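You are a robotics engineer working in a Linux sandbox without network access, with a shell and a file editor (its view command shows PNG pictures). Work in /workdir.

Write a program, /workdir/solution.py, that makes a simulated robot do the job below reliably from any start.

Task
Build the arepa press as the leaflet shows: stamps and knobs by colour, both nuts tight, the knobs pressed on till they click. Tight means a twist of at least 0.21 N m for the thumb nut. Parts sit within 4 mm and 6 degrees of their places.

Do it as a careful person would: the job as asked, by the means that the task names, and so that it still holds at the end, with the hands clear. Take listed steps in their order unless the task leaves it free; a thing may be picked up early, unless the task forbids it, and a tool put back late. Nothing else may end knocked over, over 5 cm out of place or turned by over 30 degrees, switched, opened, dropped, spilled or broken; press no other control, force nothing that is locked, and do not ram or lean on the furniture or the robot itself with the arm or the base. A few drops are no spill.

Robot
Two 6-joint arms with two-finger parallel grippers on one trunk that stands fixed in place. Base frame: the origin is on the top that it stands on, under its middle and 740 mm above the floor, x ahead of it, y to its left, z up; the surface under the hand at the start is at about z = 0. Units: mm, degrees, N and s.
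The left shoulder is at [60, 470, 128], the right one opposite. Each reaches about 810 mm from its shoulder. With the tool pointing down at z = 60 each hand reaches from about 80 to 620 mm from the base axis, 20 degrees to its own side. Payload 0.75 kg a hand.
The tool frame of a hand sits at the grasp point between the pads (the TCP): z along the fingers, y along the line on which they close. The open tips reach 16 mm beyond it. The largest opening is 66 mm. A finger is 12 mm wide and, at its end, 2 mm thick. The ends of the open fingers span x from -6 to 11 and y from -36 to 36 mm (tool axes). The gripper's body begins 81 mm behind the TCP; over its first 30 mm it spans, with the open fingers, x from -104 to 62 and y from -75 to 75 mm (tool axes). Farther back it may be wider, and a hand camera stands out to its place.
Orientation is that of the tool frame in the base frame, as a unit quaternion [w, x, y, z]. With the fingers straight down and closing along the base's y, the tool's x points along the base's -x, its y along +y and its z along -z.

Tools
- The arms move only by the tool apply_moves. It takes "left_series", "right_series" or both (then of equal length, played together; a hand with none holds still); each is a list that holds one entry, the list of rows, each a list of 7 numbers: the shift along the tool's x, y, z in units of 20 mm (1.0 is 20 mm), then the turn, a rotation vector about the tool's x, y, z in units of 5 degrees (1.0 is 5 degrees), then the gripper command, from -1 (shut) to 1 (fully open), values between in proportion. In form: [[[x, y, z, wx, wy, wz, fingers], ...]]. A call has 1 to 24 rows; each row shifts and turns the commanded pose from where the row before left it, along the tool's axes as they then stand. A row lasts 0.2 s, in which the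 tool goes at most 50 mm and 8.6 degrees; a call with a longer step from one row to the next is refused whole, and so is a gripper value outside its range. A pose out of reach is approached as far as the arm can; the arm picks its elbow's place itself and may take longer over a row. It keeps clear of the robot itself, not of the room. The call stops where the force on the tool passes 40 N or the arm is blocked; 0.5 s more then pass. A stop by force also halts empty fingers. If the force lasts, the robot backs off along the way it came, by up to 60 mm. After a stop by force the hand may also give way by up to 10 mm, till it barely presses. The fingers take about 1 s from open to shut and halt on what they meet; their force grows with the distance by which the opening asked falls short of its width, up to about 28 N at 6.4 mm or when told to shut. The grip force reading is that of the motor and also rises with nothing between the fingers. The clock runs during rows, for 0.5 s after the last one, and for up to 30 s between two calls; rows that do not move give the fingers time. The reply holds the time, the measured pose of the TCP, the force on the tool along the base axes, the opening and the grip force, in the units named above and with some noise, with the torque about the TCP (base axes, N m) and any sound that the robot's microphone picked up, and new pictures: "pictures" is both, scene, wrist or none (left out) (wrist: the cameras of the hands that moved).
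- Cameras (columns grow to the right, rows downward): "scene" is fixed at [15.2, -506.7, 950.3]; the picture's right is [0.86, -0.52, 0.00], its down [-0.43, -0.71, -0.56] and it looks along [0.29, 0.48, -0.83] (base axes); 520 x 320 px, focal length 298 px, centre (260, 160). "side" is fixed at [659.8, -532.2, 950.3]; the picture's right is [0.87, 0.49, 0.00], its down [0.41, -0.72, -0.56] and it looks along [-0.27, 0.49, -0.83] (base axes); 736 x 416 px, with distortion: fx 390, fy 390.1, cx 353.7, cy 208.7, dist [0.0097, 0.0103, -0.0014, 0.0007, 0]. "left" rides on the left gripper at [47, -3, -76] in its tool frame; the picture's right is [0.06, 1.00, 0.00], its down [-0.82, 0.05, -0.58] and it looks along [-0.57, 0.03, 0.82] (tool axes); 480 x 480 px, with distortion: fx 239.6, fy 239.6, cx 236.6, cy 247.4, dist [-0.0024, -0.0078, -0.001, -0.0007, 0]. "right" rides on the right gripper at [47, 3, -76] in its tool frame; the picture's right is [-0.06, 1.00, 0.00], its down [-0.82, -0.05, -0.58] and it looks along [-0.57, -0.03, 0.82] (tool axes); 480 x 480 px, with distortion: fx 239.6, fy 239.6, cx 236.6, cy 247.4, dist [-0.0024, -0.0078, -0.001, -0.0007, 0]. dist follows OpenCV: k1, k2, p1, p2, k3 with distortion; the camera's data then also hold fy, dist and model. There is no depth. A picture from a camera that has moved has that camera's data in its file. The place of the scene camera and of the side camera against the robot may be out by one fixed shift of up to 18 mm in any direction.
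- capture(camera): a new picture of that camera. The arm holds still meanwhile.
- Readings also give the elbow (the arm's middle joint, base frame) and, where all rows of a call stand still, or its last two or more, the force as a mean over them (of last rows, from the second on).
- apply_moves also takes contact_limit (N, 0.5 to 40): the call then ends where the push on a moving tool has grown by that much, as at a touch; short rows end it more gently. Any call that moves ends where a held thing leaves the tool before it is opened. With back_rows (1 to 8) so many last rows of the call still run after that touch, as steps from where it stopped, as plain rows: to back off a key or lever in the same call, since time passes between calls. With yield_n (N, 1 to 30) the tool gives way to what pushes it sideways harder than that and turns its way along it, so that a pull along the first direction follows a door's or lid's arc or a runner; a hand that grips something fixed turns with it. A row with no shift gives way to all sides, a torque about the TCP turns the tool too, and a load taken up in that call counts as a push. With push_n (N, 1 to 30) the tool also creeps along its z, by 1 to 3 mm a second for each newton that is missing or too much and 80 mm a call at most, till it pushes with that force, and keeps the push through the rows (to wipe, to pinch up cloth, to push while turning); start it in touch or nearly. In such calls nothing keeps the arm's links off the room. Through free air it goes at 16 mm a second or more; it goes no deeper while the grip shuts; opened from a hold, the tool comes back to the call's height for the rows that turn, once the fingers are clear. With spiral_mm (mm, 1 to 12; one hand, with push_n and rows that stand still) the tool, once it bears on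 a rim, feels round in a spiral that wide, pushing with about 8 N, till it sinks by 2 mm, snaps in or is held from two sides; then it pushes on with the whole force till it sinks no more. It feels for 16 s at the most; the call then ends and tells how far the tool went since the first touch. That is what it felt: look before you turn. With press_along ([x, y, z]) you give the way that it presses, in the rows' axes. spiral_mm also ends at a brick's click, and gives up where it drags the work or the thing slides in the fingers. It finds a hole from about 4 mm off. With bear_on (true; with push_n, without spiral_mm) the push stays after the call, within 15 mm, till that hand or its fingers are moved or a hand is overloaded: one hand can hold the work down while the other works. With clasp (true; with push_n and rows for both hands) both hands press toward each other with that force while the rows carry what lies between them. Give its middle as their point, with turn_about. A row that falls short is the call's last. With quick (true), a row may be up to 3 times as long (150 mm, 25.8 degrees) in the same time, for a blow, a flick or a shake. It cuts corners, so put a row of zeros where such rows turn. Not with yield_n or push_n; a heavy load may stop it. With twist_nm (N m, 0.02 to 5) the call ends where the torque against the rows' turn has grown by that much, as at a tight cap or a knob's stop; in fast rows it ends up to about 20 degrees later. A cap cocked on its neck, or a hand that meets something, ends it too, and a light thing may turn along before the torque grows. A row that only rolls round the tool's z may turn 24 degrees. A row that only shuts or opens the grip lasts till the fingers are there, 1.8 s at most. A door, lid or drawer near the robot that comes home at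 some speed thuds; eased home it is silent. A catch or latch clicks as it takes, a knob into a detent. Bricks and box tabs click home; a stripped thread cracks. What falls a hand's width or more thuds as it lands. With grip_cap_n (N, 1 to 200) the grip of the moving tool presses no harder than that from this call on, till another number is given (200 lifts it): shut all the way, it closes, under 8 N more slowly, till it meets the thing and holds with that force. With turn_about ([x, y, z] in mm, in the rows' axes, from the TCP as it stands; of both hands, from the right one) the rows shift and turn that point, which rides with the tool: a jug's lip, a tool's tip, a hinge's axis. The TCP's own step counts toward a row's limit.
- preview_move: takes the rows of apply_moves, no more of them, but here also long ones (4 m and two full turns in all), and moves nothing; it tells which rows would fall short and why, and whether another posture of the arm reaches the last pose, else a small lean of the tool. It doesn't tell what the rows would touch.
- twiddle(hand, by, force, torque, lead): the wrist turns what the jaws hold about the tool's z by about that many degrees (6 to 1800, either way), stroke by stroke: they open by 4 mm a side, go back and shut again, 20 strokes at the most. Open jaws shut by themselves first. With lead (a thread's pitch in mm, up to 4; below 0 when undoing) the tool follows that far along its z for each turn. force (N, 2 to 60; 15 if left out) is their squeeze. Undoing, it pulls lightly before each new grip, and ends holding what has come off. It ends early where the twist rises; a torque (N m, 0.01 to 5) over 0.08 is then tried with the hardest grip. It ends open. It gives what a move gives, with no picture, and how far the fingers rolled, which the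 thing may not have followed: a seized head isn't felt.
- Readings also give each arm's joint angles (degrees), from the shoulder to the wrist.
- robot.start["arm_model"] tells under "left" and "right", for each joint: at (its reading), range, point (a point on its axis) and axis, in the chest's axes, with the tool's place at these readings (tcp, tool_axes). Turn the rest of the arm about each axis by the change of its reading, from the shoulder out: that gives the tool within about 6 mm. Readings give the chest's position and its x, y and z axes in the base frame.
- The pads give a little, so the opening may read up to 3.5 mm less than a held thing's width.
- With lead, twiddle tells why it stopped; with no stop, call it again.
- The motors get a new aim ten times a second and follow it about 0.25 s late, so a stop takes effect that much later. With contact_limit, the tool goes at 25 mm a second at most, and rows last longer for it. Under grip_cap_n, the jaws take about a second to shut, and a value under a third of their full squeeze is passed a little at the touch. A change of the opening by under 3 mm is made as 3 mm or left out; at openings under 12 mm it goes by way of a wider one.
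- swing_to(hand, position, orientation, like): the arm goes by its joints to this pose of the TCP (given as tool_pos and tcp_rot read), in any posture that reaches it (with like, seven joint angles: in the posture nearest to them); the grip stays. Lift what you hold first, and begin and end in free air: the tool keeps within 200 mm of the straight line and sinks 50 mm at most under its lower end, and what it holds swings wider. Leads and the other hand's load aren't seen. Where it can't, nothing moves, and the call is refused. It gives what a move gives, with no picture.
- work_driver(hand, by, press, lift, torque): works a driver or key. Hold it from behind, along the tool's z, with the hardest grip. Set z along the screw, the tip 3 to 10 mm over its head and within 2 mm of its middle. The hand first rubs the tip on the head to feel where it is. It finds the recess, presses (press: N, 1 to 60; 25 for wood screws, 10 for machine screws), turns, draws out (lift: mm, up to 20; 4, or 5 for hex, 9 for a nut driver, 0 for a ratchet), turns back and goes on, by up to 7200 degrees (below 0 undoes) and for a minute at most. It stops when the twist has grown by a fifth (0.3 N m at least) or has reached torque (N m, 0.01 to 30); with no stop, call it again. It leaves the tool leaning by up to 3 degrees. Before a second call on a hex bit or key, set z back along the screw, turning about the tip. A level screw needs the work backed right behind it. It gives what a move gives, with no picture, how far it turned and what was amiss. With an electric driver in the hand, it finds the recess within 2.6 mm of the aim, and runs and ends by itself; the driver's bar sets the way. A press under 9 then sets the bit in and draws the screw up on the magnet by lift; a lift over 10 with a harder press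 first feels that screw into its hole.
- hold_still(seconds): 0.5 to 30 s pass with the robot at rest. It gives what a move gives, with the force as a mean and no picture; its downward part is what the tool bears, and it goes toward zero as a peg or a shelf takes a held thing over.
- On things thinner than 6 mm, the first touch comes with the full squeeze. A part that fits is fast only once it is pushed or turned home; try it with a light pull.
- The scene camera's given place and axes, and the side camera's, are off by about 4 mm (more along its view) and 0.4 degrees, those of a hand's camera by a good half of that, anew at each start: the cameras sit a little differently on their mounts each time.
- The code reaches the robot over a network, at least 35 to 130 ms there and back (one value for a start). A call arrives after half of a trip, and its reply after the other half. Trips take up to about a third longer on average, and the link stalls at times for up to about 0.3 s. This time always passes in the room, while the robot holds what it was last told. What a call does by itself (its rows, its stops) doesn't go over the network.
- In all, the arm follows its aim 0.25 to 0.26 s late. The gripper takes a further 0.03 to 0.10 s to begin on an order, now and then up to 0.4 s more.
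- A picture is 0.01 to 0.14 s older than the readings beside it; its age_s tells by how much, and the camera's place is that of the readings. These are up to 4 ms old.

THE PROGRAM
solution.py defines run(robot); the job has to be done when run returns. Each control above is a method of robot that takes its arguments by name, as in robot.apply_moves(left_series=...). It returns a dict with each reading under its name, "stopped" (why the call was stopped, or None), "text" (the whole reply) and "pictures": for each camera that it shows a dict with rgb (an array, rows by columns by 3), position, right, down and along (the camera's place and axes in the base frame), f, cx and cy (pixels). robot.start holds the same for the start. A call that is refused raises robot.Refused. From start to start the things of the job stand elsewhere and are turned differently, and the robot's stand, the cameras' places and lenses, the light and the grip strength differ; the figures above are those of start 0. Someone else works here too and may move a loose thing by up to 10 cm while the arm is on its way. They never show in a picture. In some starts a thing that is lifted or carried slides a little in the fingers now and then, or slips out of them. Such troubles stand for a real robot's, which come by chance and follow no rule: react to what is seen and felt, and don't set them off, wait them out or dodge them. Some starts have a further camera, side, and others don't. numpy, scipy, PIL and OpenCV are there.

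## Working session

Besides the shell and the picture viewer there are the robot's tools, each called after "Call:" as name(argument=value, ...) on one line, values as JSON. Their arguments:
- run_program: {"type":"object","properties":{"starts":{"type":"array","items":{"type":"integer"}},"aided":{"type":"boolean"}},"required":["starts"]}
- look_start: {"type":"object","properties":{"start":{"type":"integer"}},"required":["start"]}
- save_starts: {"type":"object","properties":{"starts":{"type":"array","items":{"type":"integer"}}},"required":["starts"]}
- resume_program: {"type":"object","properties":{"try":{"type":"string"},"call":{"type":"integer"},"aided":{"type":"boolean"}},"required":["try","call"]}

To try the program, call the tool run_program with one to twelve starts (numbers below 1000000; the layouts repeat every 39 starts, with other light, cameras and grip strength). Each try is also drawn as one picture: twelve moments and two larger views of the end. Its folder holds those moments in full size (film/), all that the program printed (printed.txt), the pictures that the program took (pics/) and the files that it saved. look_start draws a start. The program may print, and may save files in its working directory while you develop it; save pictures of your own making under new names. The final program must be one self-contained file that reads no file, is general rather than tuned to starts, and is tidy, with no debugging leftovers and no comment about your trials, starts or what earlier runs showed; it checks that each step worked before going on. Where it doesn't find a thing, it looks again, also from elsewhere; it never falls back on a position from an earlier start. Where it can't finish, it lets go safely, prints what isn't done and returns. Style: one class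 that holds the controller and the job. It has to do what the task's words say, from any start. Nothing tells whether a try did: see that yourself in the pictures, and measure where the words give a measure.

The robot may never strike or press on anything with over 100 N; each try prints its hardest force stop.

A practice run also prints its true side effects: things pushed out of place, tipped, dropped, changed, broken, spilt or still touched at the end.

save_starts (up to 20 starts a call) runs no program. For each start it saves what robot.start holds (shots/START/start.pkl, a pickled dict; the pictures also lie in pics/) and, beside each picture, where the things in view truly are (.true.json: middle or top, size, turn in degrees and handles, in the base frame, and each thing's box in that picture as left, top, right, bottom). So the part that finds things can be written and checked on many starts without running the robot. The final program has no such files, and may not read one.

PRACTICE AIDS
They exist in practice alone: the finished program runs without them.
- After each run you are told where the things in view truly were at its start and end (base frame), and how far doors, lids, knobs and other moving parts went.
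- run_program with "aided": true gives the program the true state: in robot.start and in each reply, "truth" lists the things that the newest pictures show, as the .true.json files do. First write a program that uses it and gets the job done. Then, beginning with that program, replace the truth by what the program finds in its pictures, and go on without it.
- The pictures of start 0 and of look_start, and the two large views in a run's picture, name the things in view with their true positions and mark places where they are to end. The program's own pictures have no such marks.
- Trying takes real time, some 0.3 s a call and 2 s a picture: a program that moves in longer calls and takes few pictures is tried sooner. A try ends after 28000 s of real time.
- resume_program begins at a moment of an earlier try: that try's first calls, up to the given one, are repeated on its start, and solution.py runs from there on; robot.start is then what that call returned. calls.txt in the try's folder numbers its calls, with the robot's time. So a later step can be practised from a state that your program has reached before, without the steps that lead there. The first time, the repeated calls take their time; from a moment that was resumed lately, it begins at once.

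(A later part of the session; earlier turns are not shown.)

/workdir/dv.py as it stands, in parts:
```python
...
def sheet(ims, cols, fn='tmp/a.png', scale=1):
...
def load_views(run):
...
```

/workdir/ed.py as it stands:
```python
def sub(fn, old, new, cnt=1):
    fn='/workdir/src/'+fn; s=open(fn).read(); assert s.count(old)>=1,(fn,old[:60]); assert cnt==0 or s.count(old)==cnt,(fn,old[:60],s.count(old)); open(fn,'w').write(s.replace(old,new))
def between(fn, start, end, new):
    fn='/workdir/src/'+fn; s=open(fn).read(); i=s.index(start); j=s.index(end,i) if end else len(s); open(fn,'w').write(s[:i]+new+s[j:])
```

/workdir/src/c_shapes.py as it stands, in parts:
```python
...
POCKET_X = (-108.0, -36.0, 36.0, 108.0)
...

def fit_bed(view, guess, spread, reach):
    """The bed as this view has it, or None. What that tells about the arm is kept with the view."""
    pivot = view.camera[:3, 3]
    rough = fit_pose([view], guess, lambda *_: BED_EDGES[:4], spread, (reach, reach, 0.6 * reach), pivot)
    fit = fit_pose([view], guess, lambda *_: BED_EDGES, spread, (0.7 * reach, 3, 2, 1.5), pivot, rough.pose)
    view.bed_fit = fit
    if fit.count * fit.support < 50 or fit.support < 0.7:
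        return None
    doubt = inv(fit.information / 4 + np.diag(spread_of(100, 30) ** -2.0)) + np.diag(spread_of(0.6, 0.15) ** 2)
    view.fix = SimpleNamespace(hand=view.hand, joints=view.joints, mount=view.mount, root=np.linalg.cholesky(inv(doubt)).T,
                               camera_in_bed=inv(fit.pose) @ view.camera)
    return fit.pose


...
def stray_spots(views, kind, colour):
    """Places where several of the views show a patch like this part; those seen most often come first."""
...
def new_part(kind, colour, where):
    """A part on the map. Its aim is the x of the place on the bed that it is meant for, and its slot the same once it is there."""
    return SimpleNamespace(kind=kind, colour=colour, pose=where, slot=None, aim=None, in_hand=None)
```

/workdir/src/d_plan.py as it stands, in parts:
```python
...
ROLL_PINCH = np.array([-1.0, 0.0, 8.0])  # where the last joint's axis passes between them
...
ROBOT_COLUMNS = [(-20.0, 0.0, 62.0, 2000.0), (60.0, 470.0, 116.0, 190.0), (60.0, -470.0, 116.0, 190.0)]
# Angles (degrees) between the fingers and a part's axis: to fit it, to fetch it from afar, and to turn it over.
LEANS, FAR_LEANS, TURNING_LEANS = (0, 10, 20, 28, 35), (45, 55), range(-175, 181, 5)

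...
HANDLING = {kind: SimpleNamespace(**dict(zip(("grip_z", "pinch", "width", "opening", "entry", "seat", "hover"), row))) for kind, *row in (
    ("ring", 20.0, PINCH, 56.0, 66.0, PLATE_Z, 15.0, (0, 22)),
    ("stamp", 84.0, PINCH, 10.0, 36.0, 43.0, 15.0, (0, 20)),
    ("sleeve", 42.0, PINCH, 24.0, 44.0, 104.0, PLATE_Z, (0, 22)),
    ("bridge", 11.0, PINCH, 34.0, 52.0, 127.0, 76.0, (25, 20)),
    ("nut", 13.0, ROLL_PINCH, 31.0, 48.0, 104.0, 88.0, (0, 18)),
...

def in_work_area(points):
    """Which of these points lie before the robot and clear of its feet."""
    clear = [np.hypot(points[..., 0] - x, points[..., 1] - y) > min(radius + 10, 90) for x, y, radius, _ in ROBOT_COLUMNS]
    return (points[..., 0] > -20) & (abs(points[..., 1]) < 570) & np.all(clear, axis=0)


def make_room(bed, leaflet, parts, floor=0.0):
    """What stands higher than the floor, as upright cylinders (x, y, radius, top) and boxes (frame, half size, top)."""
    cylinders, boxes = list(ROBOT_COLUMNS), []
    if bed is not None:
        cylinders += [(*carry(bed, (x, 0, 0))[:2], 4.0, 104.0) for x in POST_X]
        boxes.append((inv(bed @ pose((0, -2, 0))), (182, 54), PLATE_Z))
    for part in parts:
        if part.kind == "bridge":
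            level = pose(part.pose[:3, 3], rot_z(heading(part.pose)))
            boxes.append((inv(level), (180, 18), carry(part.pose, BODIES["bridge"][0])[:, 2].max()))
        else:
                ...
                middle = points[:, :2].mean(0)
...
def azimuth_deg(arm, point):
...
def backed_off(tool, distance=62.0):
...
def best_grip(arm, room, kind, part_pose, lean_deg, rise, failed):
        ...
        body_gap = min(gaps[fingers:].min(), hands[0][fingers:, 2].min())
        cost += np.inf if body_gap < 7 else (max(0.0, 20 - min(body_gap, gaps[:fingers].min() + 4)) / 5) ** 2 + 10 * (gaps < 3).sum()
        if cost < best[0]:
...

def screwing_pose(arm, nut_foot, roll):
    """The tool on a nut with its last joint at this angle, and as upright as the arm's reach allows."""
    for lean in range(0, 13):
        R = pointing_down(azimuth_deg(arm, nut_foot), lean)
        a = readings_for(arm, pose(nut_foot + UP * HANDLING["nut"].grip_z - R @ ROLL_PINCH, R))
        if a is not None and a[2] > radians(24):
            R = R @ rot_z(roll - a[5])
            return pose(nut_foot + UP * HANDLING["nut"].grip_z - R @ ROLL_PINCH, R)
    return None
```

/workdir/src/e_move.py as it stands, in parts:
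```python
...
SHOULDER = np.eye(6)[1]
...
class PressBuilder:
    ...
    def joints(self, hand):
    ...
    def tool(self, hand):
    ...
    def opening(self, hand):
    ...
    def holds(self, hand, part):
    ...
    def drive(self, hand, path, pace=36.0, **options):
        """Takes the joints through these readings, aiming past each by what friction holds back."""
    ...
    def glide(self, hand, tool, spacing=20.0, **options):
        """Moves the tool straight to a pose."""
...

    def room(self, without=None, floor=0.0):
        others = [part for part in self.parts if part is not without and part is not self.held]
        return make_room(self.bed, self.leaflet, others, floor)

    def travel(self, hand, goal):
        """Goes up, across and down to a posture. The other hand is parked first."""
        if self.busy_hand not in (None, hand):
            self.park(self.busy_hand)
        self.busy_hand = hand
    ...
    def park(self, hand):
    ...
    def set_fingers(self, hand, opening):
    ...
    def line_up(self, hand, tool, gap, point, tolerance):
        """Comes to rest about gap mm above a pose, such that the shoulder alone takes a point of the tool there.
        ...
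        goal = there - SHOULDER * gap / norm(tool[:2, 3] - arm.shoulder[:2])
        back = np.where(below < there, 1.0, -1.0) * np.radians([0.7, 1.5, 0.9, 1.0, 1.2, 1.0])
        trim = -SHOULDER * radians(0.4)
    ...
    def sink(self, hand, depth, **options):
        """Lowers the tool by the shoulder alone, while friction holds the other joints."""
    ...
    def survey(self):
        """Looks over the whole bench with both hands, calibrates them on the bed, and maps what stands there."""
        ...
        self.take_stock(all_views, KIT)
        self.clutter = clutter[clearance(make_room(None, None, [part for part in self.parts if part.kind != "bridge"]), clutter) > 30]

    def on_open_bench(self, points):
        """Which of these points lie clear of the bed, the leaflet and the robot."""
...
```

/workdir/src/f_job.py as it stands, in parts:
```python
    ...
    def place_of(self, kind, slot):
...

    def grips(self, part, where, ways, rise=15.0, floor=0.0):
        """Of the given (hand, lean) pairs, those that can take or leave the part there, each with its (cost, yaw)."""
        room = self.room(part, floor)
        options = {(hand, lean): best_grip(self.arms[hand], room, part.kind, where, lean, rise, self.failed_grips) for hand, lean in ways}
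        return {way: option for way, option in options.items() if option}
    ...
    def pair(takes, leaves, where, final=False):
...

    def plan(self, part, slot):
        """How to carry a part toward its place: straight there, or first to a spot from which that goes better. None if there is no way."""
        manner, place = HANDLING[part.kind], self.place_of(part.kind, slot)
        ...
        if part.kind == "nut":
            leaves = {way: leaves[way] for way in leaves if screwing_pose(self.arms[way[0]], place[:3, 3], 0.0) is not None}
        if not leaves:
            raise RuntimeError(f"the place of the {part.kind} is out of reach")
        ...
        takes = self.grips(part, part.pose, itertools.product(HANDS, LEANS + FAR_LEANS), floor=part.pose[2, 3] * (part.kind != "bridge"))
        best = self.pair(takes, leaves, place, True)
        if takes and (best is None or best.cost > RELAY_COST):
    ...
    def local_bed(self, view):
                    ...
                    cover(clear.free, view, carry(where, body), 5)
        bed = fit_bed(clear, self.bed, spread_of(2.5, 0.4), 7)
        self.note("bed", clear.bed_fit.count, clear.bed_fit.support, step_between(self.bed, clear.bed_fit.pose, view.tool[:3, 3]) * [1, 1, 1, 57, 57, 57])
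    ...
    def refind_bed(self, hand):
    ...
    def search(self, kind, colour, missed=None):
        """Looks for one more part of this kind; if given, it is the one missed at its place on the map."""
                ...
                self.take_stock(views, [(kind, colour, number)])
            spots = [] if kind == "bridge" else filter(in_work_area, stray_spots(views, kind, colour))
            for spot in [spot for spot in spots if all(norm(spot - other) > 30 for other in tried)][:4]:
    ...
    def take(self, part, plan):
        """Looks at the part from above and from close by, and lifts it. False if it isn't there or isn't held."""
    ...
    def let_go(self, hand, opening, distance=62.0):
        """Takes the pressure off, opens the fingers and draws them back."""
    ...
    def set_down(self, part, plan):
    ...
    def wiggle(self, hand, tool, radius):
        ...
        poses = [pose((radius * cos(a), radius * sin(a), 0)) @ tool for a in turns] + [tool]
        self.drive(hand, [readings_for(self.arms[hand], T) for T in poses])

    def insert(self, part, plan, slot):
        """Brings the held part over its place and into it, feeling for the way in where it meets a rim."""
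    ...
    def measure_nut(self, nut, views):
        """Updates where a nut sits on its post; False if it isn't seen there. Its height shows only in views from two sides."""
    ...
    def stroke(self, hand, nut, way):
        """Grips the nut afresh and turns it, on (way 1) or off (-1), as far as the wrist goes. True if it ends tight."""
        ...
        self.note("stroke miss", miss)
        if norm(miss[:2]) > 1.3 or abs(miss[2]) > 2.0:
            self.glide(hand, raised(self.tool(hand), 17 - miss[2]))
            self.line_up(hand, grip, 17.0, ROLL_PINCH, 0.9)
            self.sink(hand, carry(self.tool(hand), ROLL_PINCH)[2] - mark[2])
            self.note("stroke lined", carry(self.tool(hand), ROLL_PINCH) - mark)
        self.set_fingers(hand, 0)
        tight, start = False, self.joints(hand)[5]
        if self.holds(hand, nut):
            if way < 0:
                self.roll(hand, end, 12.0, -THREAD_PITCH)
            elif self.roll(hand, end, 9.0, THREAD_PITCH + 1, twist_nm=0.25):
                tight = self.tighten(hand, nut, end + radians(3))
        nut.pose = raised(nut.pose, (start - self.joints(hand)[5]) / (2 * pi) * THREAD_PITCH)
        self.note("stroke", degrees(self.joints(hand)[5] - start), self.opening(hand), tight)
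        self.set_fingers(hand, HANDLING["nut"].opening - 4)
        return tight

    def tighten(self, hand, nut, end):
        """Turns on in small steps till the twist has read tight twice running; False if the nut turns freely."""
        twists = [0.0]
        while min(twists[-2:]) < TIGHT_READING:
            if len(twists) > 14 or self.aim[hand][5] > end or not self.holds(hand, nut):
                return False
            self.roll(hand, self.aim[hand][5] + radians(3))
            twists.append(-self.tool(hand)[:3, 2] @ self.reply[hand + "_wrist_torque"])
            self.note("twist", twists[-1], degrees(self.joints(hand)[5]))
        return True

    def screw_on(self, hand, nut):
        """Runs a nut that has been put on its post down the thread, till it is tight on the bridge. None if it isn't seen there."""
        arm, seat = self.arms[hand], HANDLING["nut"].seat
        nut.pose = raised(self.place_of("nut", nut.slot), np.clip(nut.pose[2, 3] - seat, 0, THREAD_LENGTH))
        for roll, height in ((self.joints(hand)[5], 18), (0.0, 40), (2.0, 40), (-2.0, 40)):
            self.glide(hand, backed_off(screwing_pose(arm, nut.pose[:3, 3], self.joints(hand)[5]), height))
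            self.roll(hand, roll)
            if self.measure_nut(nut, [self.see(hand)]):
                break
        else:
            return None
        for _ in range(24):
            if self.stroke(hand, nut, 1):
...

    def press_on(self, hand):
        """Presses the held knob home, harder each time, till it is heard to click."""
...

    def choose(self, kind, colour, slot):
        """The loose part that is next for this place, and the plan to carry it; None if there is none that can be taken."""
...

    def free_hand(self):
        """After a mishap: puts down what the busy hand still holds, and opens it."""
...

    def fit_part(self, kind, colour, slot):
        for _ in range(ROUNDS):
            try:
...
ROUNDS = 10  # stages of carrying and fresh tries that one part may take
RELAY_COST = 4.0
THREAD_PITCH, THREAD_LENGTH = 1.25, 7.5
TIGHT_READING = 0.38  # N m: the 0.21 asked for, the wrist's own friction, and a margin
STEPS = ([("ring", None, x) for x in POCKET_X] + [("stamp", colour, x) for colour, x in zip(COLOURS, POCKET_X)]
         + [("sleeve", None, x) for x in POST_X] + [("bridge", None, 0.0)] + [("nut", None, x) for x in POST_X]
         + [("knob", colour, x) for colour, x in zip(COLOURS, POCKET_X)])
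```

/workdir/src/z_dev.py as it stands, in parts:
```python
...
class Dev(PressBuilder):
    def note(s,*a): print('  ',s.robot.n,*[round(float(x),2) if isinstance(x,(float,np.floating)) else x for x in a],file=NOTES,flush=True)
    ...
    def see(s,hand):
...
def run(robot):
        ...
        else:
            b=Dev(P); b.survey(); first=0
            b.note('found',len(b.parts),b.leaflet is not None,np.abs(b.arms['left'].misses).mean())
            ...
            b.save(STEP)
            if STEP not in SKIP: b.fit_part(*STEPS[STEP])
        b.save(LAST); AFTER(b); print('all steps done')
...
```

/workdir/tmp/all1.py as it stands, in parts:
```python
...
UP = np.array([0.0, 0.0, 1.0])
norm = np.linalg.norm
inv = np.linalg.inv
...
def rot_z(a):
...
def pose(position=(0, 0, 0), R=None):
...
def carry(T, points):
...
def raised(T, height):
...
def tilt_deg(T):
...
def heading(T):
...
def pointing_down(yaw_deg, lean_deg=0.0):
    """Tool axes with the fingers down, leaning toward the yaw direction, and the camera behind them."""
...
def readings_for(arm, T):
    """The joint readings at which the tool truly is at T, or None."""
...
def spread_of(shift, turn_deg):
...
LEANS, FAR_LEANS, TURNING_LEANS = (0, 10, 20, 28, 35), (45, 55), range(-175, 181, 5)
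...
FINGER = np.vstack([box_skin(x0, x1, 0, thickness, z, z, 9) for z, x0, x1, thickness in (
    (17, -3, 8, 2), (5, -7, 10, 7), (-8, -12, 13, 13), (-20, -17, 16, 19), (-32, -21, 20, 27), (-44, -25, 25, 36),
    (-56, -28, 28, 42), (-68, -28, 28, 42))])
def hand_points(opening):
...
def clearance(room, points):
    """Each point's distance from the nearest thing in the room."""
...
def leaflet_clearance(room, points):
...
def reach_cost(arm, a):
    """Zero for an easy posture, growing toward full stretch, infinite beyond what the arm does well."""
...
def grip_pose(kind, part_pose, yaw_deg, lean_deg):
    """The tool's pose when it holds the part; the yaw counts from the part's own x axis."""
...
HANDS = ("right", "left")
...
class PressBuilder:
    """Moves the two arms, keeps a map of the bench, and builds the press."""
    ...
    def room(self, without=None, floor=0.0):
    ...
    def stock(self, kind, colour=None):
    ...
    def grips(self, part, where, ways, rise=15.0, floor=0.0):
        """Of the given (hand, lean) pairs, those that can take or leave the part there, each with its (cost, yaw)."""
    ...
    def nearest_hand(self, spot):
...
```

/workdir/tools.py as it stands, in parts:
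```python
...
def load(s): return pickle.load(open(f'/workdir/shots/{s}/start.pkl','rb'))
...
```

```bash
cd /workdir && ./lg 022_start37 469 478; W=110 ./ln 022_start42 404 470 close_in | tr '\n' ';'; echo; ./lg 022_start42 424 429; W=130 ./ln 022_start42 318 395 close_in | tr '\n' ';'; cat > h8.py <<'E'
"pictures run:n ... (top part)"
from dv import *
ims=[]
for arg in sys.argv[2:]:
    s,ns=arg.split(':'); M=load_views(f'{sys.argv[1]}_start{s}')
    for n in ns.split(','):
        m=M[min(M,key=lambda k:abs(k-int(n)))]; im=np.array(Image.open(m.f))[:360,60:420,:3].copy(); cv2.putText(im,f'{s}:{m.n}',(3,15),0,.5,(255,0,255)); ims.append(im)
sheet(ims,4 if len(ims)!=6 else 3)
E
python h8.py 022 37:469,479,482,491 42:419,430,440,450
```

```text
469 l 1 d 0 0 0 0 0 0 |p 420.3 139.8 107.0 |F 1 -2 4 |o 44 |j 42 28 74 2 78 166 
470 l 3 d 1 0 -24 1 1 -0 |p 419.7 142.1 112.1 |F -1 2 -6 |o 44 |j 42 28 73 1 80 167 
471 l 8 d -3 2 12 -0 1 1 |p 418.7 140.0 119.9 |F -5 4 2 |o 44 |j 42 25 75 1 77 166 
472 l 9 d -0 0 -7 -0 -0 1 |p 418.7 140.0 129.0 |F 1 -1 4 |o 44 |j 42 25 74 2 78 165 
473 l 9 d -0 -1 17 -0 -2 -0 |p 419.1 140.5 108.1 |F -9 7 -0 |o 44 |j 42 28 74 2 78 165 
474 l 2 d 0 0 0 0 0 0 |p 418.9 140.8 107.7 |F -12 9 0 |o 30 |j 42 28 74 2 78 165 
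475 l 24 d 0 0 1 0 0 215 |p 418.8 141.6 106.5 |F -3 2 5 |o 28 |j 42 28 74 2 78 -48 twist_nm=0.25 
476 l 14 d 0 0 1 0 0 116 |p 427.6 137.4 107.2 |F 4 -3 3 |o 0 |j 42 28 74 2 76 -164 twist_nm=0.25 STOP
477 l 2 d 0 0 0 0 0 0 |p 427.9 138.7 107.2 |F -5 4 -2 |o 44 |j 41 28 74 1 76 -164 
478 l 16 d 0 0 0 0 0 -329 |p 425.6 137.7 108.5 |F -5 4 -1 |o 44 |j 42 28 74 1 76 166 
 404 gripped 30.0 22.6; 407 bed 18 1.0 [-0.9 1.2 -1. 0. 0. -0.1]; 409 bed 163 0.99 [0.2 0.6 0.1 0. 0.1 0.2]; 411 bed 18 1.0 [-0.8 0.9 -1.1 0. 0. -0.1]; 411 hold 76 0.88 [-0.6 -0.5 -0.1 -0.1 2.6 0. ]; 412 lined [ -0.4 0.4 113. ]; 413 sunk [ 0.2 -0.3 96.6] [-6.8, -14.2, -2.6]; 419 nut 97 0.55 [-163.9 0. 96. ]; 421 nut 99 0.72 [-161. 0.1 96.5]; 421 stroke miss [ 1.6 -3.2 14.3]; 425 stroke lined [0. 0.1 9.7]; !! 427 stopped in row 13 (right hand): the held thing left the tool; 427 stroke 111.87 0.0 False; 430 nut 98 0.78 [-161.3 0.7 95.9]; 430 stroke miss [-5.3 0.3 17.4]; 434 stroke lined [-1.1 0.1 18.3]; 435 stroke 0.0 0.0 False; 438 nut 95 0.78 [-161. 0.4 96. ]; 438 stroke miss [-0.4 1. 19.1]; 442 stroke lined [-1. 0.4 17.8]; 443 stroke 0.0 0.0 False; 446 nut 96 0.78 [-161.2 0.6 96. ]; 446 stroke miss [-1.3 -0.2 19.1]; 450 stroke lined [-1.6 1. 18.7]; 451 stroke 0.0 0.0 False; 454 nut 97 0.77 [-161.1 0.6 96. ]; 454 stroke miss [-1.8 1.3 17.4]; 458 stroke lined [-1. -0.7 15.8]; 459 stroke 0.0 0.0 False; 462 nut 96 0.79 [-161.3 0.3 96.1]; 462 stroke miss [-0.7 -1. 18.7]; 466 stroke lined [-0.8 0.3 14.6]; 467 stroke 0.0 0.0 False; 470 nut 98 0.76 [-161. 0.5 96.1]; 470 stroke miss [-1.5 0.4 15. ];
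424 r 8 d -1 -2 -4 0 1 0 |p 303.9 72.3 128.4 |F -1 -3 -7 |o 48 |j 66 47 37 -0 86 -165 
425 r 7 d -2 0 11 -0 -1 -0 |p 303.1 72.5 126.1 |F 11 24 6 |o 48 |j 66 46 38 -0 85 -165 
426 r 2 d 0 0 0 0 0 0 |p 304.0 72.2 126.2 |F 5 8 -0 |o 29 |j 66 46 38 -0 85 -165 
427 r 24 d 0 0 1 0 0 215 |p 298.9 72.3 133.8 |F -2 -5 -2 |o 0 |j 66 46 38 -0 86 -54 twist_nm=0.25 STOP
428 r 2 d 0 0 0 0 0 0 |p 298.9 72.3 133.8 |F -4 -8 -3 |o 44 |j 66 46 38 -0 86 -54 
429 r 6 d 0 0 0 0 0 -113 |p 298.5 73.1 133.3 |F -1 -2 -1 |o 44 |j 66 46 38 0 85 -166 
 318 sunk [-0.1 -1.3 92.2] [-4.1, -4.4, 0.2]; 319 down [-1.8 0.3 48.2] [0.6, 4.2, 5.7]; 320 down [-1.5 0.4 19.5] [0.8, 3.1, 11.0]; 324 bed 85 0.95 [-0.3 -1.1 0.3 0.1 -0. 0. ]; 324 home 56 0.82 [-2.1 0.8 -3.4] 0.25; 324 est [-2.2 0.7 45.1] true [ 0.1 0.2 49. ] tilt 0 ; 324 STATE 10 t 695.4 real 756; 324 PLAN bridge None 0.0 [ 95. -110.6 9.7] 4 right 20 5.6 True; 326 refind [-0.5 1.3 -0.5] 137 0.81; 331 gripped 33.8 22.9; 334 bed 0 0.0 [0. 0. 0. 0. 0. 0.]; 336 bed 55 0.89 [-0. 0.7 0.3 -0.1 -0.1 0.1]; 338 bed 0 0.0 [0. 0. 0. 0. 0. 0.]; 340 bed 39 1.0 [-0.8 -0.2 0.3 0. 0. 0.1]; 342 bed 15 1.0 [ 0.2 0. 0. -0. -0. 0. ]; 344 bed 13 1.0 [-0.1 0.2 0.1 0. 0. 0.1]; 344 TROUBLE the bed was not found; 346 hold 124 0.84 [ 0. -0.4 -1.8 -0.3 -0.6 -0.3]; 350 PLAN bridge None 0.0 [ 97.4 -105.6 9.2] 3 right 20 5.1 True; 352 refind [1.7 0.6 0.3] 136 0.81; 357 gripped 33.8 22.7; 360 bed 0 0.0 [0. 0. 0. 0. 0. 0.]; 362 bed 55 0.89 [ 0. 0.8 0.5 -0.1 -0.1 0.2]; 364 bed 0 0.0 [0. 0. 0. 0. 0. 0.]; 366 bed 45 1.0 [-0.5 -0.1 0.5 0. 0. 0.1]; 368 bed 15 1.0 [-0.1 0. -0. -0. 0. 0. ]; 370 bed 14 1.0 [-0.1 0.1 0.1 0. 0. -0. ]; 370 TROUBLE the bed was not found; 372 hold 124 0.9 [-0.2 -0.2 -1.2 -0.4 -0.4 -0.2]; 376 PLAN bridge None 0.0 [ 102.7 -101.9 9.5] 3 right 20 3.0 True; 378 refind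 [ 1.7 -0.5 0.1] 135 0.79; 381 gripped 33.8 23.0; 384 bed 0 0.0 [0. 0. 0. 0. 0. 0.]; 386 bed 57 0.89 [ 0.1 0.8 0.4 -0.1 -0.1 0.1]; 388 bed 0 0.0 [0. 0. 0. 0. 0. 0.]; 388 hold 123 0.9 [-0.3 -0.3 -1.1 -0.3 -0.5 -0.2]; 388 est [ 0.5 24.5 153. ] true [ 0.5 25. 153. ] tilt 1 0; 389 lined [ 0.5 0.4 134.9]; 390 sunk [ 1.3 0.4 118.4] [-4.8, -8.4, -3.9]; 391 down [-0.9 -0.2 76.1] [2.1, 1.2, 12.4]; 395 bed 11 1.0 [-0.6 -0.1 0.1 -0. 0.1 -0. ]; 395 home 135 0.7 [ 0.9 -0.3 0.7] 0.08; 395 est [ 0.9 -0.3 82.7] true [-1. 0. 82.] tilt 0 0; 395 STATE 11 t 843.8 real 928; 395 PLAN nut None -162.0 [414.4 -79.9 0. ] 0 right 20 3.1 True;
```

View /workdir/tmp/a.png

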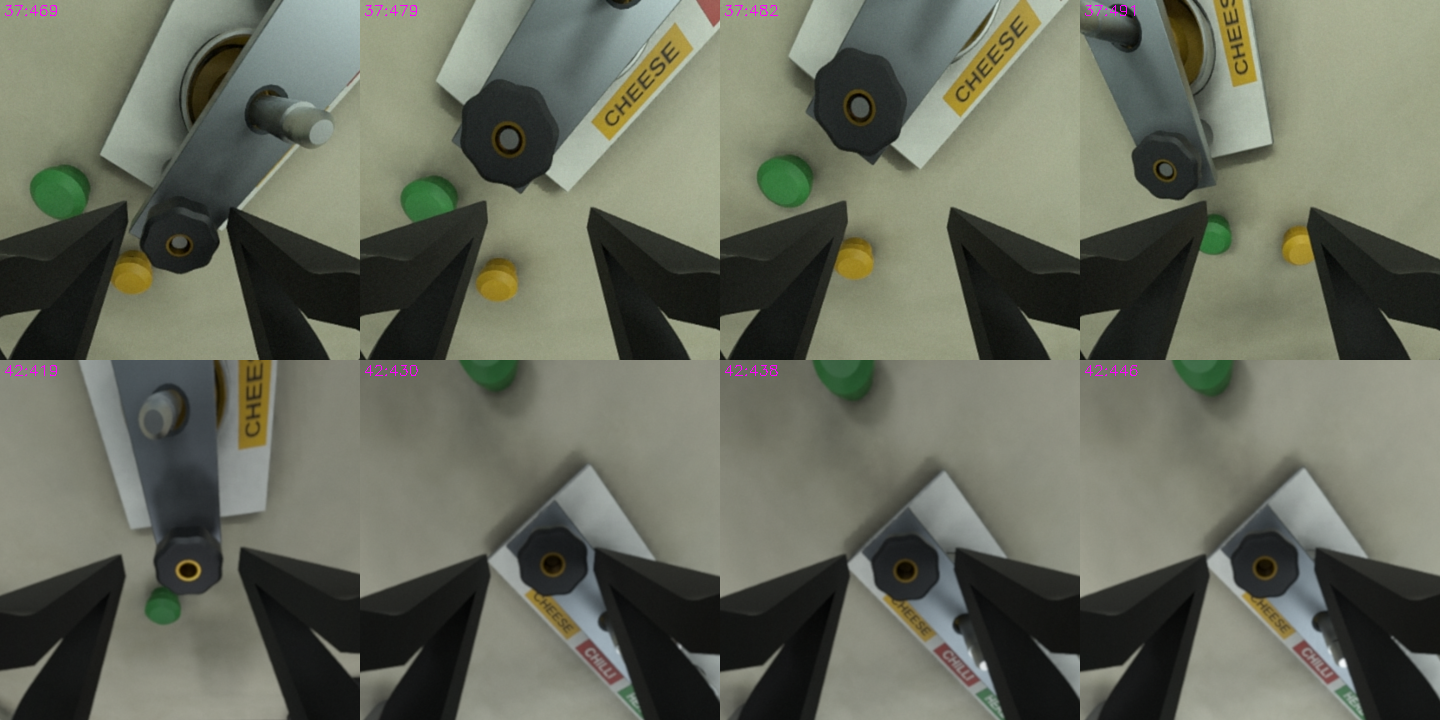

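```bash
cd /workdir && python - <<'E'
import pickle
st,L=pickle.load(open('runs/022_start37/log.pkl','rb'))
print([(n,L[n-1][2]['left_wrist_torque'][2]) for n in (454,455,456,464,465,466,474,475,476)])
E
cat >> dv.py <<'E'

def builder(run,state):
    b=PressBuilder.__new__(PressBuilder); b.failed_grips=[]; vars(b).update(pickle.load(open(f'/workdir/runs/{run}/state{state:02d}.pkl','rb'))); b.note=lambda *a:None; return b
E
cat > h9.py <<'E'
from dv import *
b=builder('022_start49',11); print(b.leaflet[:3,3],degrees(heading(b.leaflet)))
for p in b.stock('nut'):
    print(p.pose[:3,3],b.grips(p,p.pose,itertools.product(HANDS,LEANS+FAR_LEANS)))
    hand=b.nearest_hand(p.pose[:3,3]); arm=b.arms[hand]; room=b.room(p); P=hand_points(48)
    for lean in (20,28,35,45,55):
        out=[]
        for yaw in range(-120,121,15):
            T=grip_pose('nut',p.pose,yaw,lean); a=readings_for(arm,T)
            if reach_cost(arm,a)<np.inf: H=carry(T,P)[2*len(FINGER):]; out.append(f'{yaw}:{clearance(room,H).min():.0f}/{leaflet_clearance(room,H).min():.0f}')
        print(lean,*out)
E
python h9.py; python h8.py 022 49:341,343,351,353
```

```text
[(454, 0.02), (455, 0.05), (456, 0.01), (464, 0.01), (465, 0.07), (466, 0.06), (474, -0.03), (475, 0.29), (476, -0.03)]
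[603.9   11.39  -0.37] -90.27679303768535
[560.34  94.61   0.  ] {}
20 -90:6/17 -75:0/30 -60:0/37 -45:0/42 -30:0/42 -15:0/46 0:0/55 15:0/46
28 -90:5/12 -75:0/30 -60:0/42 -45:0/55 -30:0/59 -15:0/66 0:0/75 15:0/65 30:0/59
35 -105:0/0 -90:5/8 -75:0/27 -60:0/46 -45:0/61 -30:0/75 -15:0/82 0:0/92 15:0/82 30:0/74
45 -105:0/0 -90:1/1 -75:0/22 -60:0/47 -15:0/105 0:0/115 15:0/104 30:0/86
55 -105:0/0 -90:0/0 -75:0/16 -60:0/41 -15:0/113 0:0/130 15:0/112 30:0/92
[560.3  -84.12   0.  ] {}
20 -15:0/46 0:0/54 15:0/45 30:0/41 45:0/41 60:0/36 75:0/29 90:6/15
28 -15:0/65 0:0/74 15:0/65 30:0/59 45:0/54 60:0/41 75:0/29 90:6/11
35 -15:0/82 0:0/91 15:0/81 30:0/74 45:0/60 60:0/44 75:0/26 90:6/7
45 -30:0/86 -15:0/104 0:0/114 15:0/103 30:0/85 45:0/66 60:0/45 75:0/21 90:0/0 105:0/0
55 -30:0/92 -15:0/112 0:0/130 15:0/112 60:0/40 75:0/14 90:0/0 105:0/0
```

View /workdir/tmp/a.png

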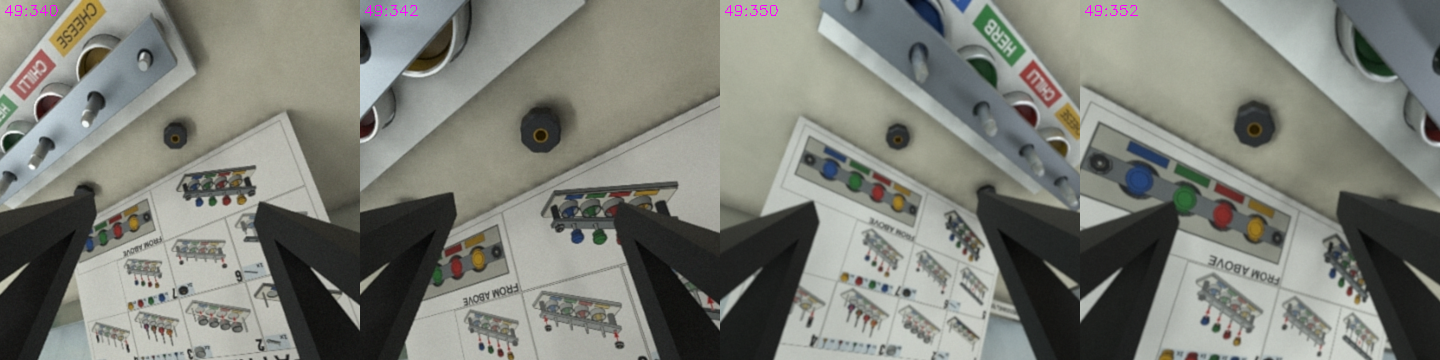

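```bash
cd /workdir && python - <<'E'
from ed import *
# shoulder always comes from above
sub('e_move.py','''        back = np.where(below < there, 1.0, -1.0) * np.radians''','''        back = np.where(below + SHOULDER < there, 1.0, -1.0) * np.radians''')
sub('e_move.py','''        if self.busy_hand not in (None, hand):
            self.park''','''        if goal is None:
            raise RuntimeError(f"a place is beyond the reach of the {hand} hand")
        if self.busy_hand not in (None, hand):
            self.park''')
sub('f_job.py','''        self.drive(hand, [readings_for(self.arms[hand], T) for T in poses])''','''        self.drive(hand, [a for a in (readings_for(self.arms[hand], T) for T in poses) if a is not None])''')
# work area
between('d_plan.py','def in_work_area','def make_room','''def in_work_area(bed, points):
    """Which of these points lie on the bench round the bed, and clear of the robot's feet."""
    clear = [np.hypot(points[..., 0] - x, points[..., 1] - y) > min(radius + 10, 90) for x, y, radius, _ in ROBOT_COLUMNS]
    return (points[..., 0] > -90) & (abs(points[..., 1] - bed[1, 3]) < 600) & np.all(clear, axis=0)


''')
sub('e_move.py','in_work_area(points)','in_work_area(self.bed, points)')
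sub('f_job.py','''filter(in_work_area, stray_spots(views, kind, colour))''','''[spot for spot in stray_spots(views, kind, colour) if in_work_area(self.bed, spot)]''')
# bed confirmed by fewer points
sub('c_shapes.py','def fit_bed(view, guess, spread, reach):','def fit_bed(view, guess, spread, reach, least=50):')
sub('c_shapes.py','fit.support < 50 or','fit.support < least or')
sub('f_job.py','spread_of(2.5, 0.4), 7)','spread_of(2.5, 0.4), 7, 32)')
# tighter grips as a last resort
sub('d_plan.py','np.inf if body_gap < 7 else','np.inf if body_gap < 4 else')
sub('d_plan.py','116.0','119.0',2)
sub('d_plan.py','(0, 10, 20, 28, 35)','(0, 8, 15, 22, 29, 35)')
sub('e_move.py','''    def room(self, without=None, floor=0.0):
        others = [part for part in self.parts if part is not without and part is not self.held]
''','''    def room(self, without=None, floor=0.0, to_come=()):
        others = [part for part in (*self.parts, *to_come) if part is not without and part is not self.held]
''')
sub('f_job.py','''rise=15.0, floor=0.0):''','''rise=15.0, floor=0.0, to_come=()):''')
sub('f_job.py','''        room = self.room(part, floor)
''','''        room = self.room(part, floor, to_come)
''')
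sub('f_job.py','''    def plan(self, part, slot):
        """How to carry a part toward its place: straight there, or first to a spot from which that goes better. None if there is no way."""''',
'''    def plan(self, part, slot, only_aside=False):
        """How to carry a part toward its place: straight there, or aside to a spot from which that goes better. None if there is no way."""''')
sub('f_job.py','''        best = self.pair(takes, leaves, place, True)''','''        best = None if only_aside else self.pair(takes, leaves, place, True)''')
between('f_job.py','''        if norm(miss[:2]) > 1.3''','''    def press_on''','''        if norm(miss[:2]) > 1.3 or abs(miss[2]) > 2.0:
            self.glide(hand, raised(self.tool(hand), 17 - miss[2]))
            self.line_up(hand, grip, 17.0, ROLL_PINCH, 0.9)
            for _ in range(3):
                gap = carry(self.tool(hand), ROLL_PINCH)[2] - mark[2]
                if gap > 3:
                    self.sink(hand, gap - 0.5)
            self.note("stroke lined", carry(self.tool(hand), ROLL_PINCH) - mark)
        self.set_fingers(hand, 0)
        tight, start = False, self.joints(hand)[5]
        feed = THREAD_PITCH * (nut.pose[2, 3] > HANDLING["nut"].seat + THREAD_LENGTH - THREAD_PITCH)
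        for goal in (0.0, end):
            if tight or not self.holds(hand, nut):
                break
            if way < 0:
                self.roll(hand, goal, 12.0, -THREAD_PITCH / 2)
            elif self.roll(hand, goal, 9.0, feed, twist_nm=0.25) or self.twist(hand) > 0.15:
                tight = self.tighten(hand, nut, end + radians(3))
        nut.pose = raised(nut.pose, (start - self.joints(hand)[5]) / (2 * pi) * THREAD_PITCH)
        self.note("stroke", degrees(self.joints(hand)[5] - start), self.opening(hand), tight)
        if not self.holds(hand, nut):
            self.glide(hand, raised(self.tool(hand), 20))
        self.set_fingers(hand, SCREWING_OPENING)
        return tight

    def twist(self, hand):
        return -self.tool(hand)[:3, 2] @ self.reply[hand + "_wrist_torque"]

    def tighten(self, hand, nut, end):
        """Turns on in small steps till the twist has read tight twice running; False if the nut turns freely."""
        twists = [0.0]
        while min(twists[-2:]) < TIGHT_READING:
            if len(twists) > 14 or self.aim[hand][5] > end or not self.holds(hand, nut):
                return False
            self.roll(hand, self.aim[hand][5] + radians(3))
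            twists.append(self.twist(hand))
            self.note("twist", twists[-1], degrees(self.joints(hand)[5]))
        return True

    def hover_over_nut(self, hand, nut):
        """Brings the open fingers over a post and looks for its nut from several sides; False if it isn't seen."""
        arm, self.fingers[hand] = self.arms[hand], SCREWING_OPENING / 33 - 1
        nut.pose = raised(self.place_of("nut", nut.slot), np.clip(nut.pose[2, 3] - HANDLING["nut"].seat, 0, THREAD_LENGTH))
        for roll, height in ((self.joints(hand)[5], 18), (0.0, 40), (2.0, 40), (-2.0, 40)):
            above = backed_off(screwing_pose(arm, nut.pose[:3, 3], self.joints(hand)[5]), height)
            if norm((above - self.tool(hand))[:2, 3]) > 25:
                self.travel(hand, readings_for(arm, raised(above, 20)))
            self.glide(hand, above)
            self.roll(hand, roll)
            if self.measure_nut(nut, [self.see(hand)]):
                return True
        return False

    def screw_on(self, hand, nut):
        """Runs a nut that has been put on its post down the thread, till it is tight on the bridge. None if it isn't seen there."""
        seat = HANDLING["nut"].seat
        if not self.hover_over_nut(hand, nut):
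            return None
        for _ in range(24):
            if self.stroke(hand, nut, 1):
                views = [self.see(hand)]
                self.roll(hand, self.aim[hand][5] - np.sign(self.aim[hand][5]) * radians(150))
                if self.measure_nut(nut, views + [self.see(hand)]) and nut.pose[2, 3] < seat + 3.5:
                    self.glide(hand, backed_off(self.tool(hand)))
                    return True
                while seat + 3.5 < nut.pose[2, 3] < seat + THREAD_LENGTH + 1:
                    self.stroke(hand, nut, -1)
                    nut.pose = raised(nut.pose, 0.1)
        raise RuntimeError("the nut would not screw on")

''')
between('f_job.py','''    def choose(''','''    def free_hand''','''    def loose(self, kind, colour, slot):
        """The loose parts of a kind; the one that suits this place best comes first."""
        def order(part):
            return part.aim != slot, abs(carry(inv(self.bed), part.pose[:3, 3])[0] - 4 * slot)

        return sorted([part for part in self.stock(kind, colour) if part.slot is None], key=order)

    def bring(self, kind, colour, slot):
        """Moves a part of this kind one stage on. Returns the part once it has been left in its place."""
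        parts = self.loose(kind, colour, slot)
        for part in parts:
            plan = self.plan(part, slot)
            if plan:
                break
        else:
            self.search(kind, colour, parts[0] if parts else None)
            return None
        part.aim = slot
        self.note("PLAN", kind, colour, slot, part.pose[:3, 3], round(tilt_deg(part.pose)), plan.hand, plan.lean, round(plan.cost, 1), plan.final)
        if not self.take(part, plan):
            return None
        if not plan.final:
            self.set_down(part, plan)
            return None
        self.snapped = False
        self.insert(part, plan, slot)
        if kind == "knob":
            self.press_on(plan.hand)
        part.slot, part.hand = slot, plan.hand
        part.pose = raised(self.place_of(kind, slot), THREAD_LENGTH * (kind == "nut"))
        self.let_go(plan.hand, HANDLING[kind].opening, 15.0 if kind == "nut" else 62.0)
        return part

    def finish(self, part):
        """Tightens a nut, or checks another part. If that fails, the part counts as loose again."""
        check = self.screw_on if part.kind == "nut" else self.is_home
        done = check(part.hand, part)
        if done is None:
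            self.refind_bed(part.hand)
            done = check(part.hand, part)
        if not done:
            part.slot = None
        if done is None:
            self.search(part.kind, part.colour, part)
        return done

    # ------------------------------------------------------------ the job

    def fit_part(self, kind, colour, slot):
        """One go at a step of the leaflet; True once it is done."""
        placed = [part for part in self.stock(kind, colour) if part.slot == slot]
        part = placed[0] if placed else self.bring(kind, colour, slot)
        return part is not None and self.finish(part)

    def bring_into_open(self, kind, colour, slot):
        """Sets aside a part for this step that the press would hem in by then; True if there is none."""
        press = [new_part(*step[:2], self.place_of(step[0], step[2])) for step in STEPS[:STEPS.index((kind, colour, slot))]]
        for part in self.loose(kind, colour, slot):
            now, then = (min(self.grips(part, part.pose, itertools.product(HANDS, LEANS + FAR_LEANS), to_come=to_come).values(),
                             default=[np.inf])[0] for to_come in ((), press))
            plan = self.plan(part, slot, only_aside=True) if then > now + HEMMED_COST else None
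            if plan:
                self.note("ASIDE", kind, colour, part.pose[:3, 3], now, then, plan.hand, plan.lean, plan.where[:3, 3])
                if self.take(part, plan):
                    self.set_down(part, plan)
                return False
        return True

''')
between('f_job.py','''    def fit_part(self, kind, colour, slot):
        for _ in range(ROUNDS)''','''RELAY_COST = 4''','''    def persist(self, task, *step):
        """Repeats a task till it says that it is done, clearing up after each mishap; False if it never is."""
        for _ in range(ROUNDS):
            try:
                self.free_hand()
                if self.lost:
                    part, self.lost = self.lost, None
                    self.search(part.kind, part.colour, part)
                if task(*step):
                    return True
            except (RuntimeError, self.robot.Refused) as trouble:
                print("Trouble:", trouble)
                self.note("TROUBLE", trouble)
        return False

    def withdraw(self):
        if self.busy_hand:
            self.park(self.busy_hand)
        return True

    def do_step(self, index):
        if index == len(POCKET_X):
            for step in STEPS[index + 1:]:
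                self.persist(self.bring_into_open, *step)
        return self.persist(self.fit_part, *STEPS[index])

    def build(self):
        """Does the steps in their order and parks the hands; returns the steps that are not done."""
        done = 0
        if self.persist(self.survey):
            while done < len(STEPS) and self.do_step(done):
                done += 1
        self.persist(self.withdraw)
        return STEPS[done:]


ROUNDS = 10  # stages of carrying and fresh tries that one part may take
HEMMED_COST = 5.0
SCREWING_OPENING = 44.0
''')
sub('e_move.py','''clutter) > 30]
''','''clutter) > 30]
        return True
''')
sub('c_shapes.py','slot=None, aim=None, in_hand=None)','slot=None, aim=None, hand=None, in_hand=None)')
sub('z_dev.py',"if STEP not in SKIP: b.fit_part(*STEPS[STEP])","if STEP not in SKIP and not b.do_step(STEP): raise RuntimeError('not fitted')")
sub('z_dev.py',"b=Dev(P); b.survey();","b=Dev(P); b.persist(b.survey);")
E
cat > h9.py <<'E'
from dv import *
for d in sorted(glob.glob('runs/022_*/state04.pkl')):
    b=builder(d.split('/')[1],4); out=[]; t0=time.time()
    for i,(kind,colour,slot) in enumerate(STEPS):
        if i<5 or (slot==162): continue
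        press=[new_part(*s[:2],b.place_of(s[0],s[2])) for s in STEPS[:i]]
        for part in b.loose(kind,colour,slot):
            now,then=(min(b.grips(part,part.pose,itertools.product(HANDS,LEANS+FAR_LEANS),to_come=c).values(),default=[np.inf])[0] for c in((),press))
            if then>now+1 or now>8: out.append(f'{kind}{part.pose[:2,3].round()} {now:.1f}>{then:.1f}'+(f' plan {b.plan(part,slot,True).cost:.0f}' if then>now+5 else ''))
    print(d[14:16],*out,round(time.time()-t0))
E
python h9.py
```

```text
37 nut[537.   9.] 2.8>10.1 plan 9 15
38 nut[514.   9.] 2.4>5.1 11
39 6
40 nut[538. -39.] 1.9>5.1 11
41 10
42 15
43 nut[542. -65.] 1.2>3.2 8
44 9
46 knob[523.  40.] 1.5>3.7 9
48 9
49 nut[560.  95.] 4.2>13.4 plan 9 nut[560. -84.] 2.0>inf plan 7 16
```

```bash
cd /workdir && python - <<'E'
from ed import *
between('d_plan.py','def screwing_pose',None,'''def screwing_pose(arm, nut_foot, roll):
    """The tool on a nut with its last joint at this angle, and as upright as the arm's reach allows."""
    for lean in range(0, 46):
        R = pointing_down(azimuth_deg(arm, nut_foot), lean)
        a = readings_for(arm, pose(nut_foot + UP * HANDLING["nut"].grip_z - R @ ROLL_PINCH, R))
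        if a is not None and a[2] > radians(24):
            R = R @ rot_z(roll - a[5])
            return pose(nut_foot + UP * HANDLING["nut"].grip_z - R @ ROLL_PINCH, R)
    raise RuntimeError("the post is out of reach")
''')
sub('f_job.py','''            leaves = {way: leaves[way] for way in leaves if screwing_pose(self.arms[way[0]], place[:3, 3], 0.0) is not None}
''','''            slants = {hand: 180 - tilt_deg(screwing_pose(self.arms[hand], place[:3, 3], 0.0)) for hand, _ in leaves}
            leaves = {way: (cost + slants[way[0]] / 2, yaw) for way, (cost, yaw) in leaves.items() if slants[way[0]] < 12.5}
''')
sub('d_plan.py','''    raise RuntimeError("the post is out of reach")
''','''    return pose(nut_foot, pointing_down(0, 90))
''')
between('d_plan.py','def screwing_pose',None,'''def screwing_pose(arm, nut_foot, roll):
    """The tool on a nut with its last joint at this angle, and as upright as the arm's reach allows."""
    grip = nut_foot + UP * HANDLING["nut"].grip_z
    for lean in range(0, 46):
        R = pointing_down(azimuth_deg(arm, nut_foot), lean)
        a = readings_for(arm, pose(grip - R @ ROLL_PINCH, R))
        if a is not None and a[2] > radians(24):
            R = R @ rot_z(roll - a[5])
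            break
    return pose(grip - R @ ROLL_PINCH, R)
''')
E
grep -n "fit_part\|Refused" mock.py; sed -i 's/b.fit_part(\*\(STEPS\[\([a-zA-Z]*\)\]\))/b.do_step(\2)/' mock.py; cat > sm <<'E'
#!/bin/bash
# summary of a run: troubles, drops, searches per start
for d in /workdir/runs/$1_start*; do echo "${d##*start}: $(grep -E 'TROUBLE|thud|left the tool|passed its limit|blocked|out of reach|BED MOVED|ASIDE|leant|crack|Error' $d/notes.txt | sed 's/  */ /g; s/!! //; s/apply_moves //; s/stopped in row [0-9]* ([a-z]* hand): //; s/; the commanded.*//; s/, approached as far as the arm can: row [0-9]* (row [0-9]*//' | cut -c1-70 | head -${2:-8} | tr '\n' ';') insp $(grep -c inspect $d/notes.txt) spir $(grep -c ' spiral' $d/notes.txt) plans $(grep -c PLAN $d/notes.txt)"; done
E
chmod +x sm; ./mk; rm -rf runs/021_start3[0346]/pics runs/022_start{38,39,40,48}/pics; df -h . | tail -1
```

```text
4:    class Refused(Exception): pass
51:        try: b.fit_part(*step)
/dev/vda        252G  3.1G   79G   4% /
```

```bash
cd /workdir && sed -i 's/try: b.fit_part(\*step)/try: assert b.do_step(STEPS.index(step))/' mock.py && python mock.py 2 2>&1 | tail -3 | cut -c1-200; ./sm 022 4 | grep -e ^38 -e ^39 -e ^40 -e ^46 -e ^48
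```

```text
2 (17): rinr29:4.2 gap (0, 16, ['bring', 'insert', 'glide', 'drive'], array([404.,  31.,  20.]), -420) rinr8:0.3 gap (0, 35, ['bring', 'insert', 'glide', 'drive'], array([398., -34.,  18.]), -424) rin
38:  insp 0 spir 0 plans 20
39:  insp 0 spir 3 plans 21
40:  insp 0 spir 3 plans 21
46:  661 TROUBLE the knob would not click;TypeError: 'NoneType' object is not subscriptable; insp 2 spir 1 plans 20
48:  insp 0 spir 2 plans 20
```

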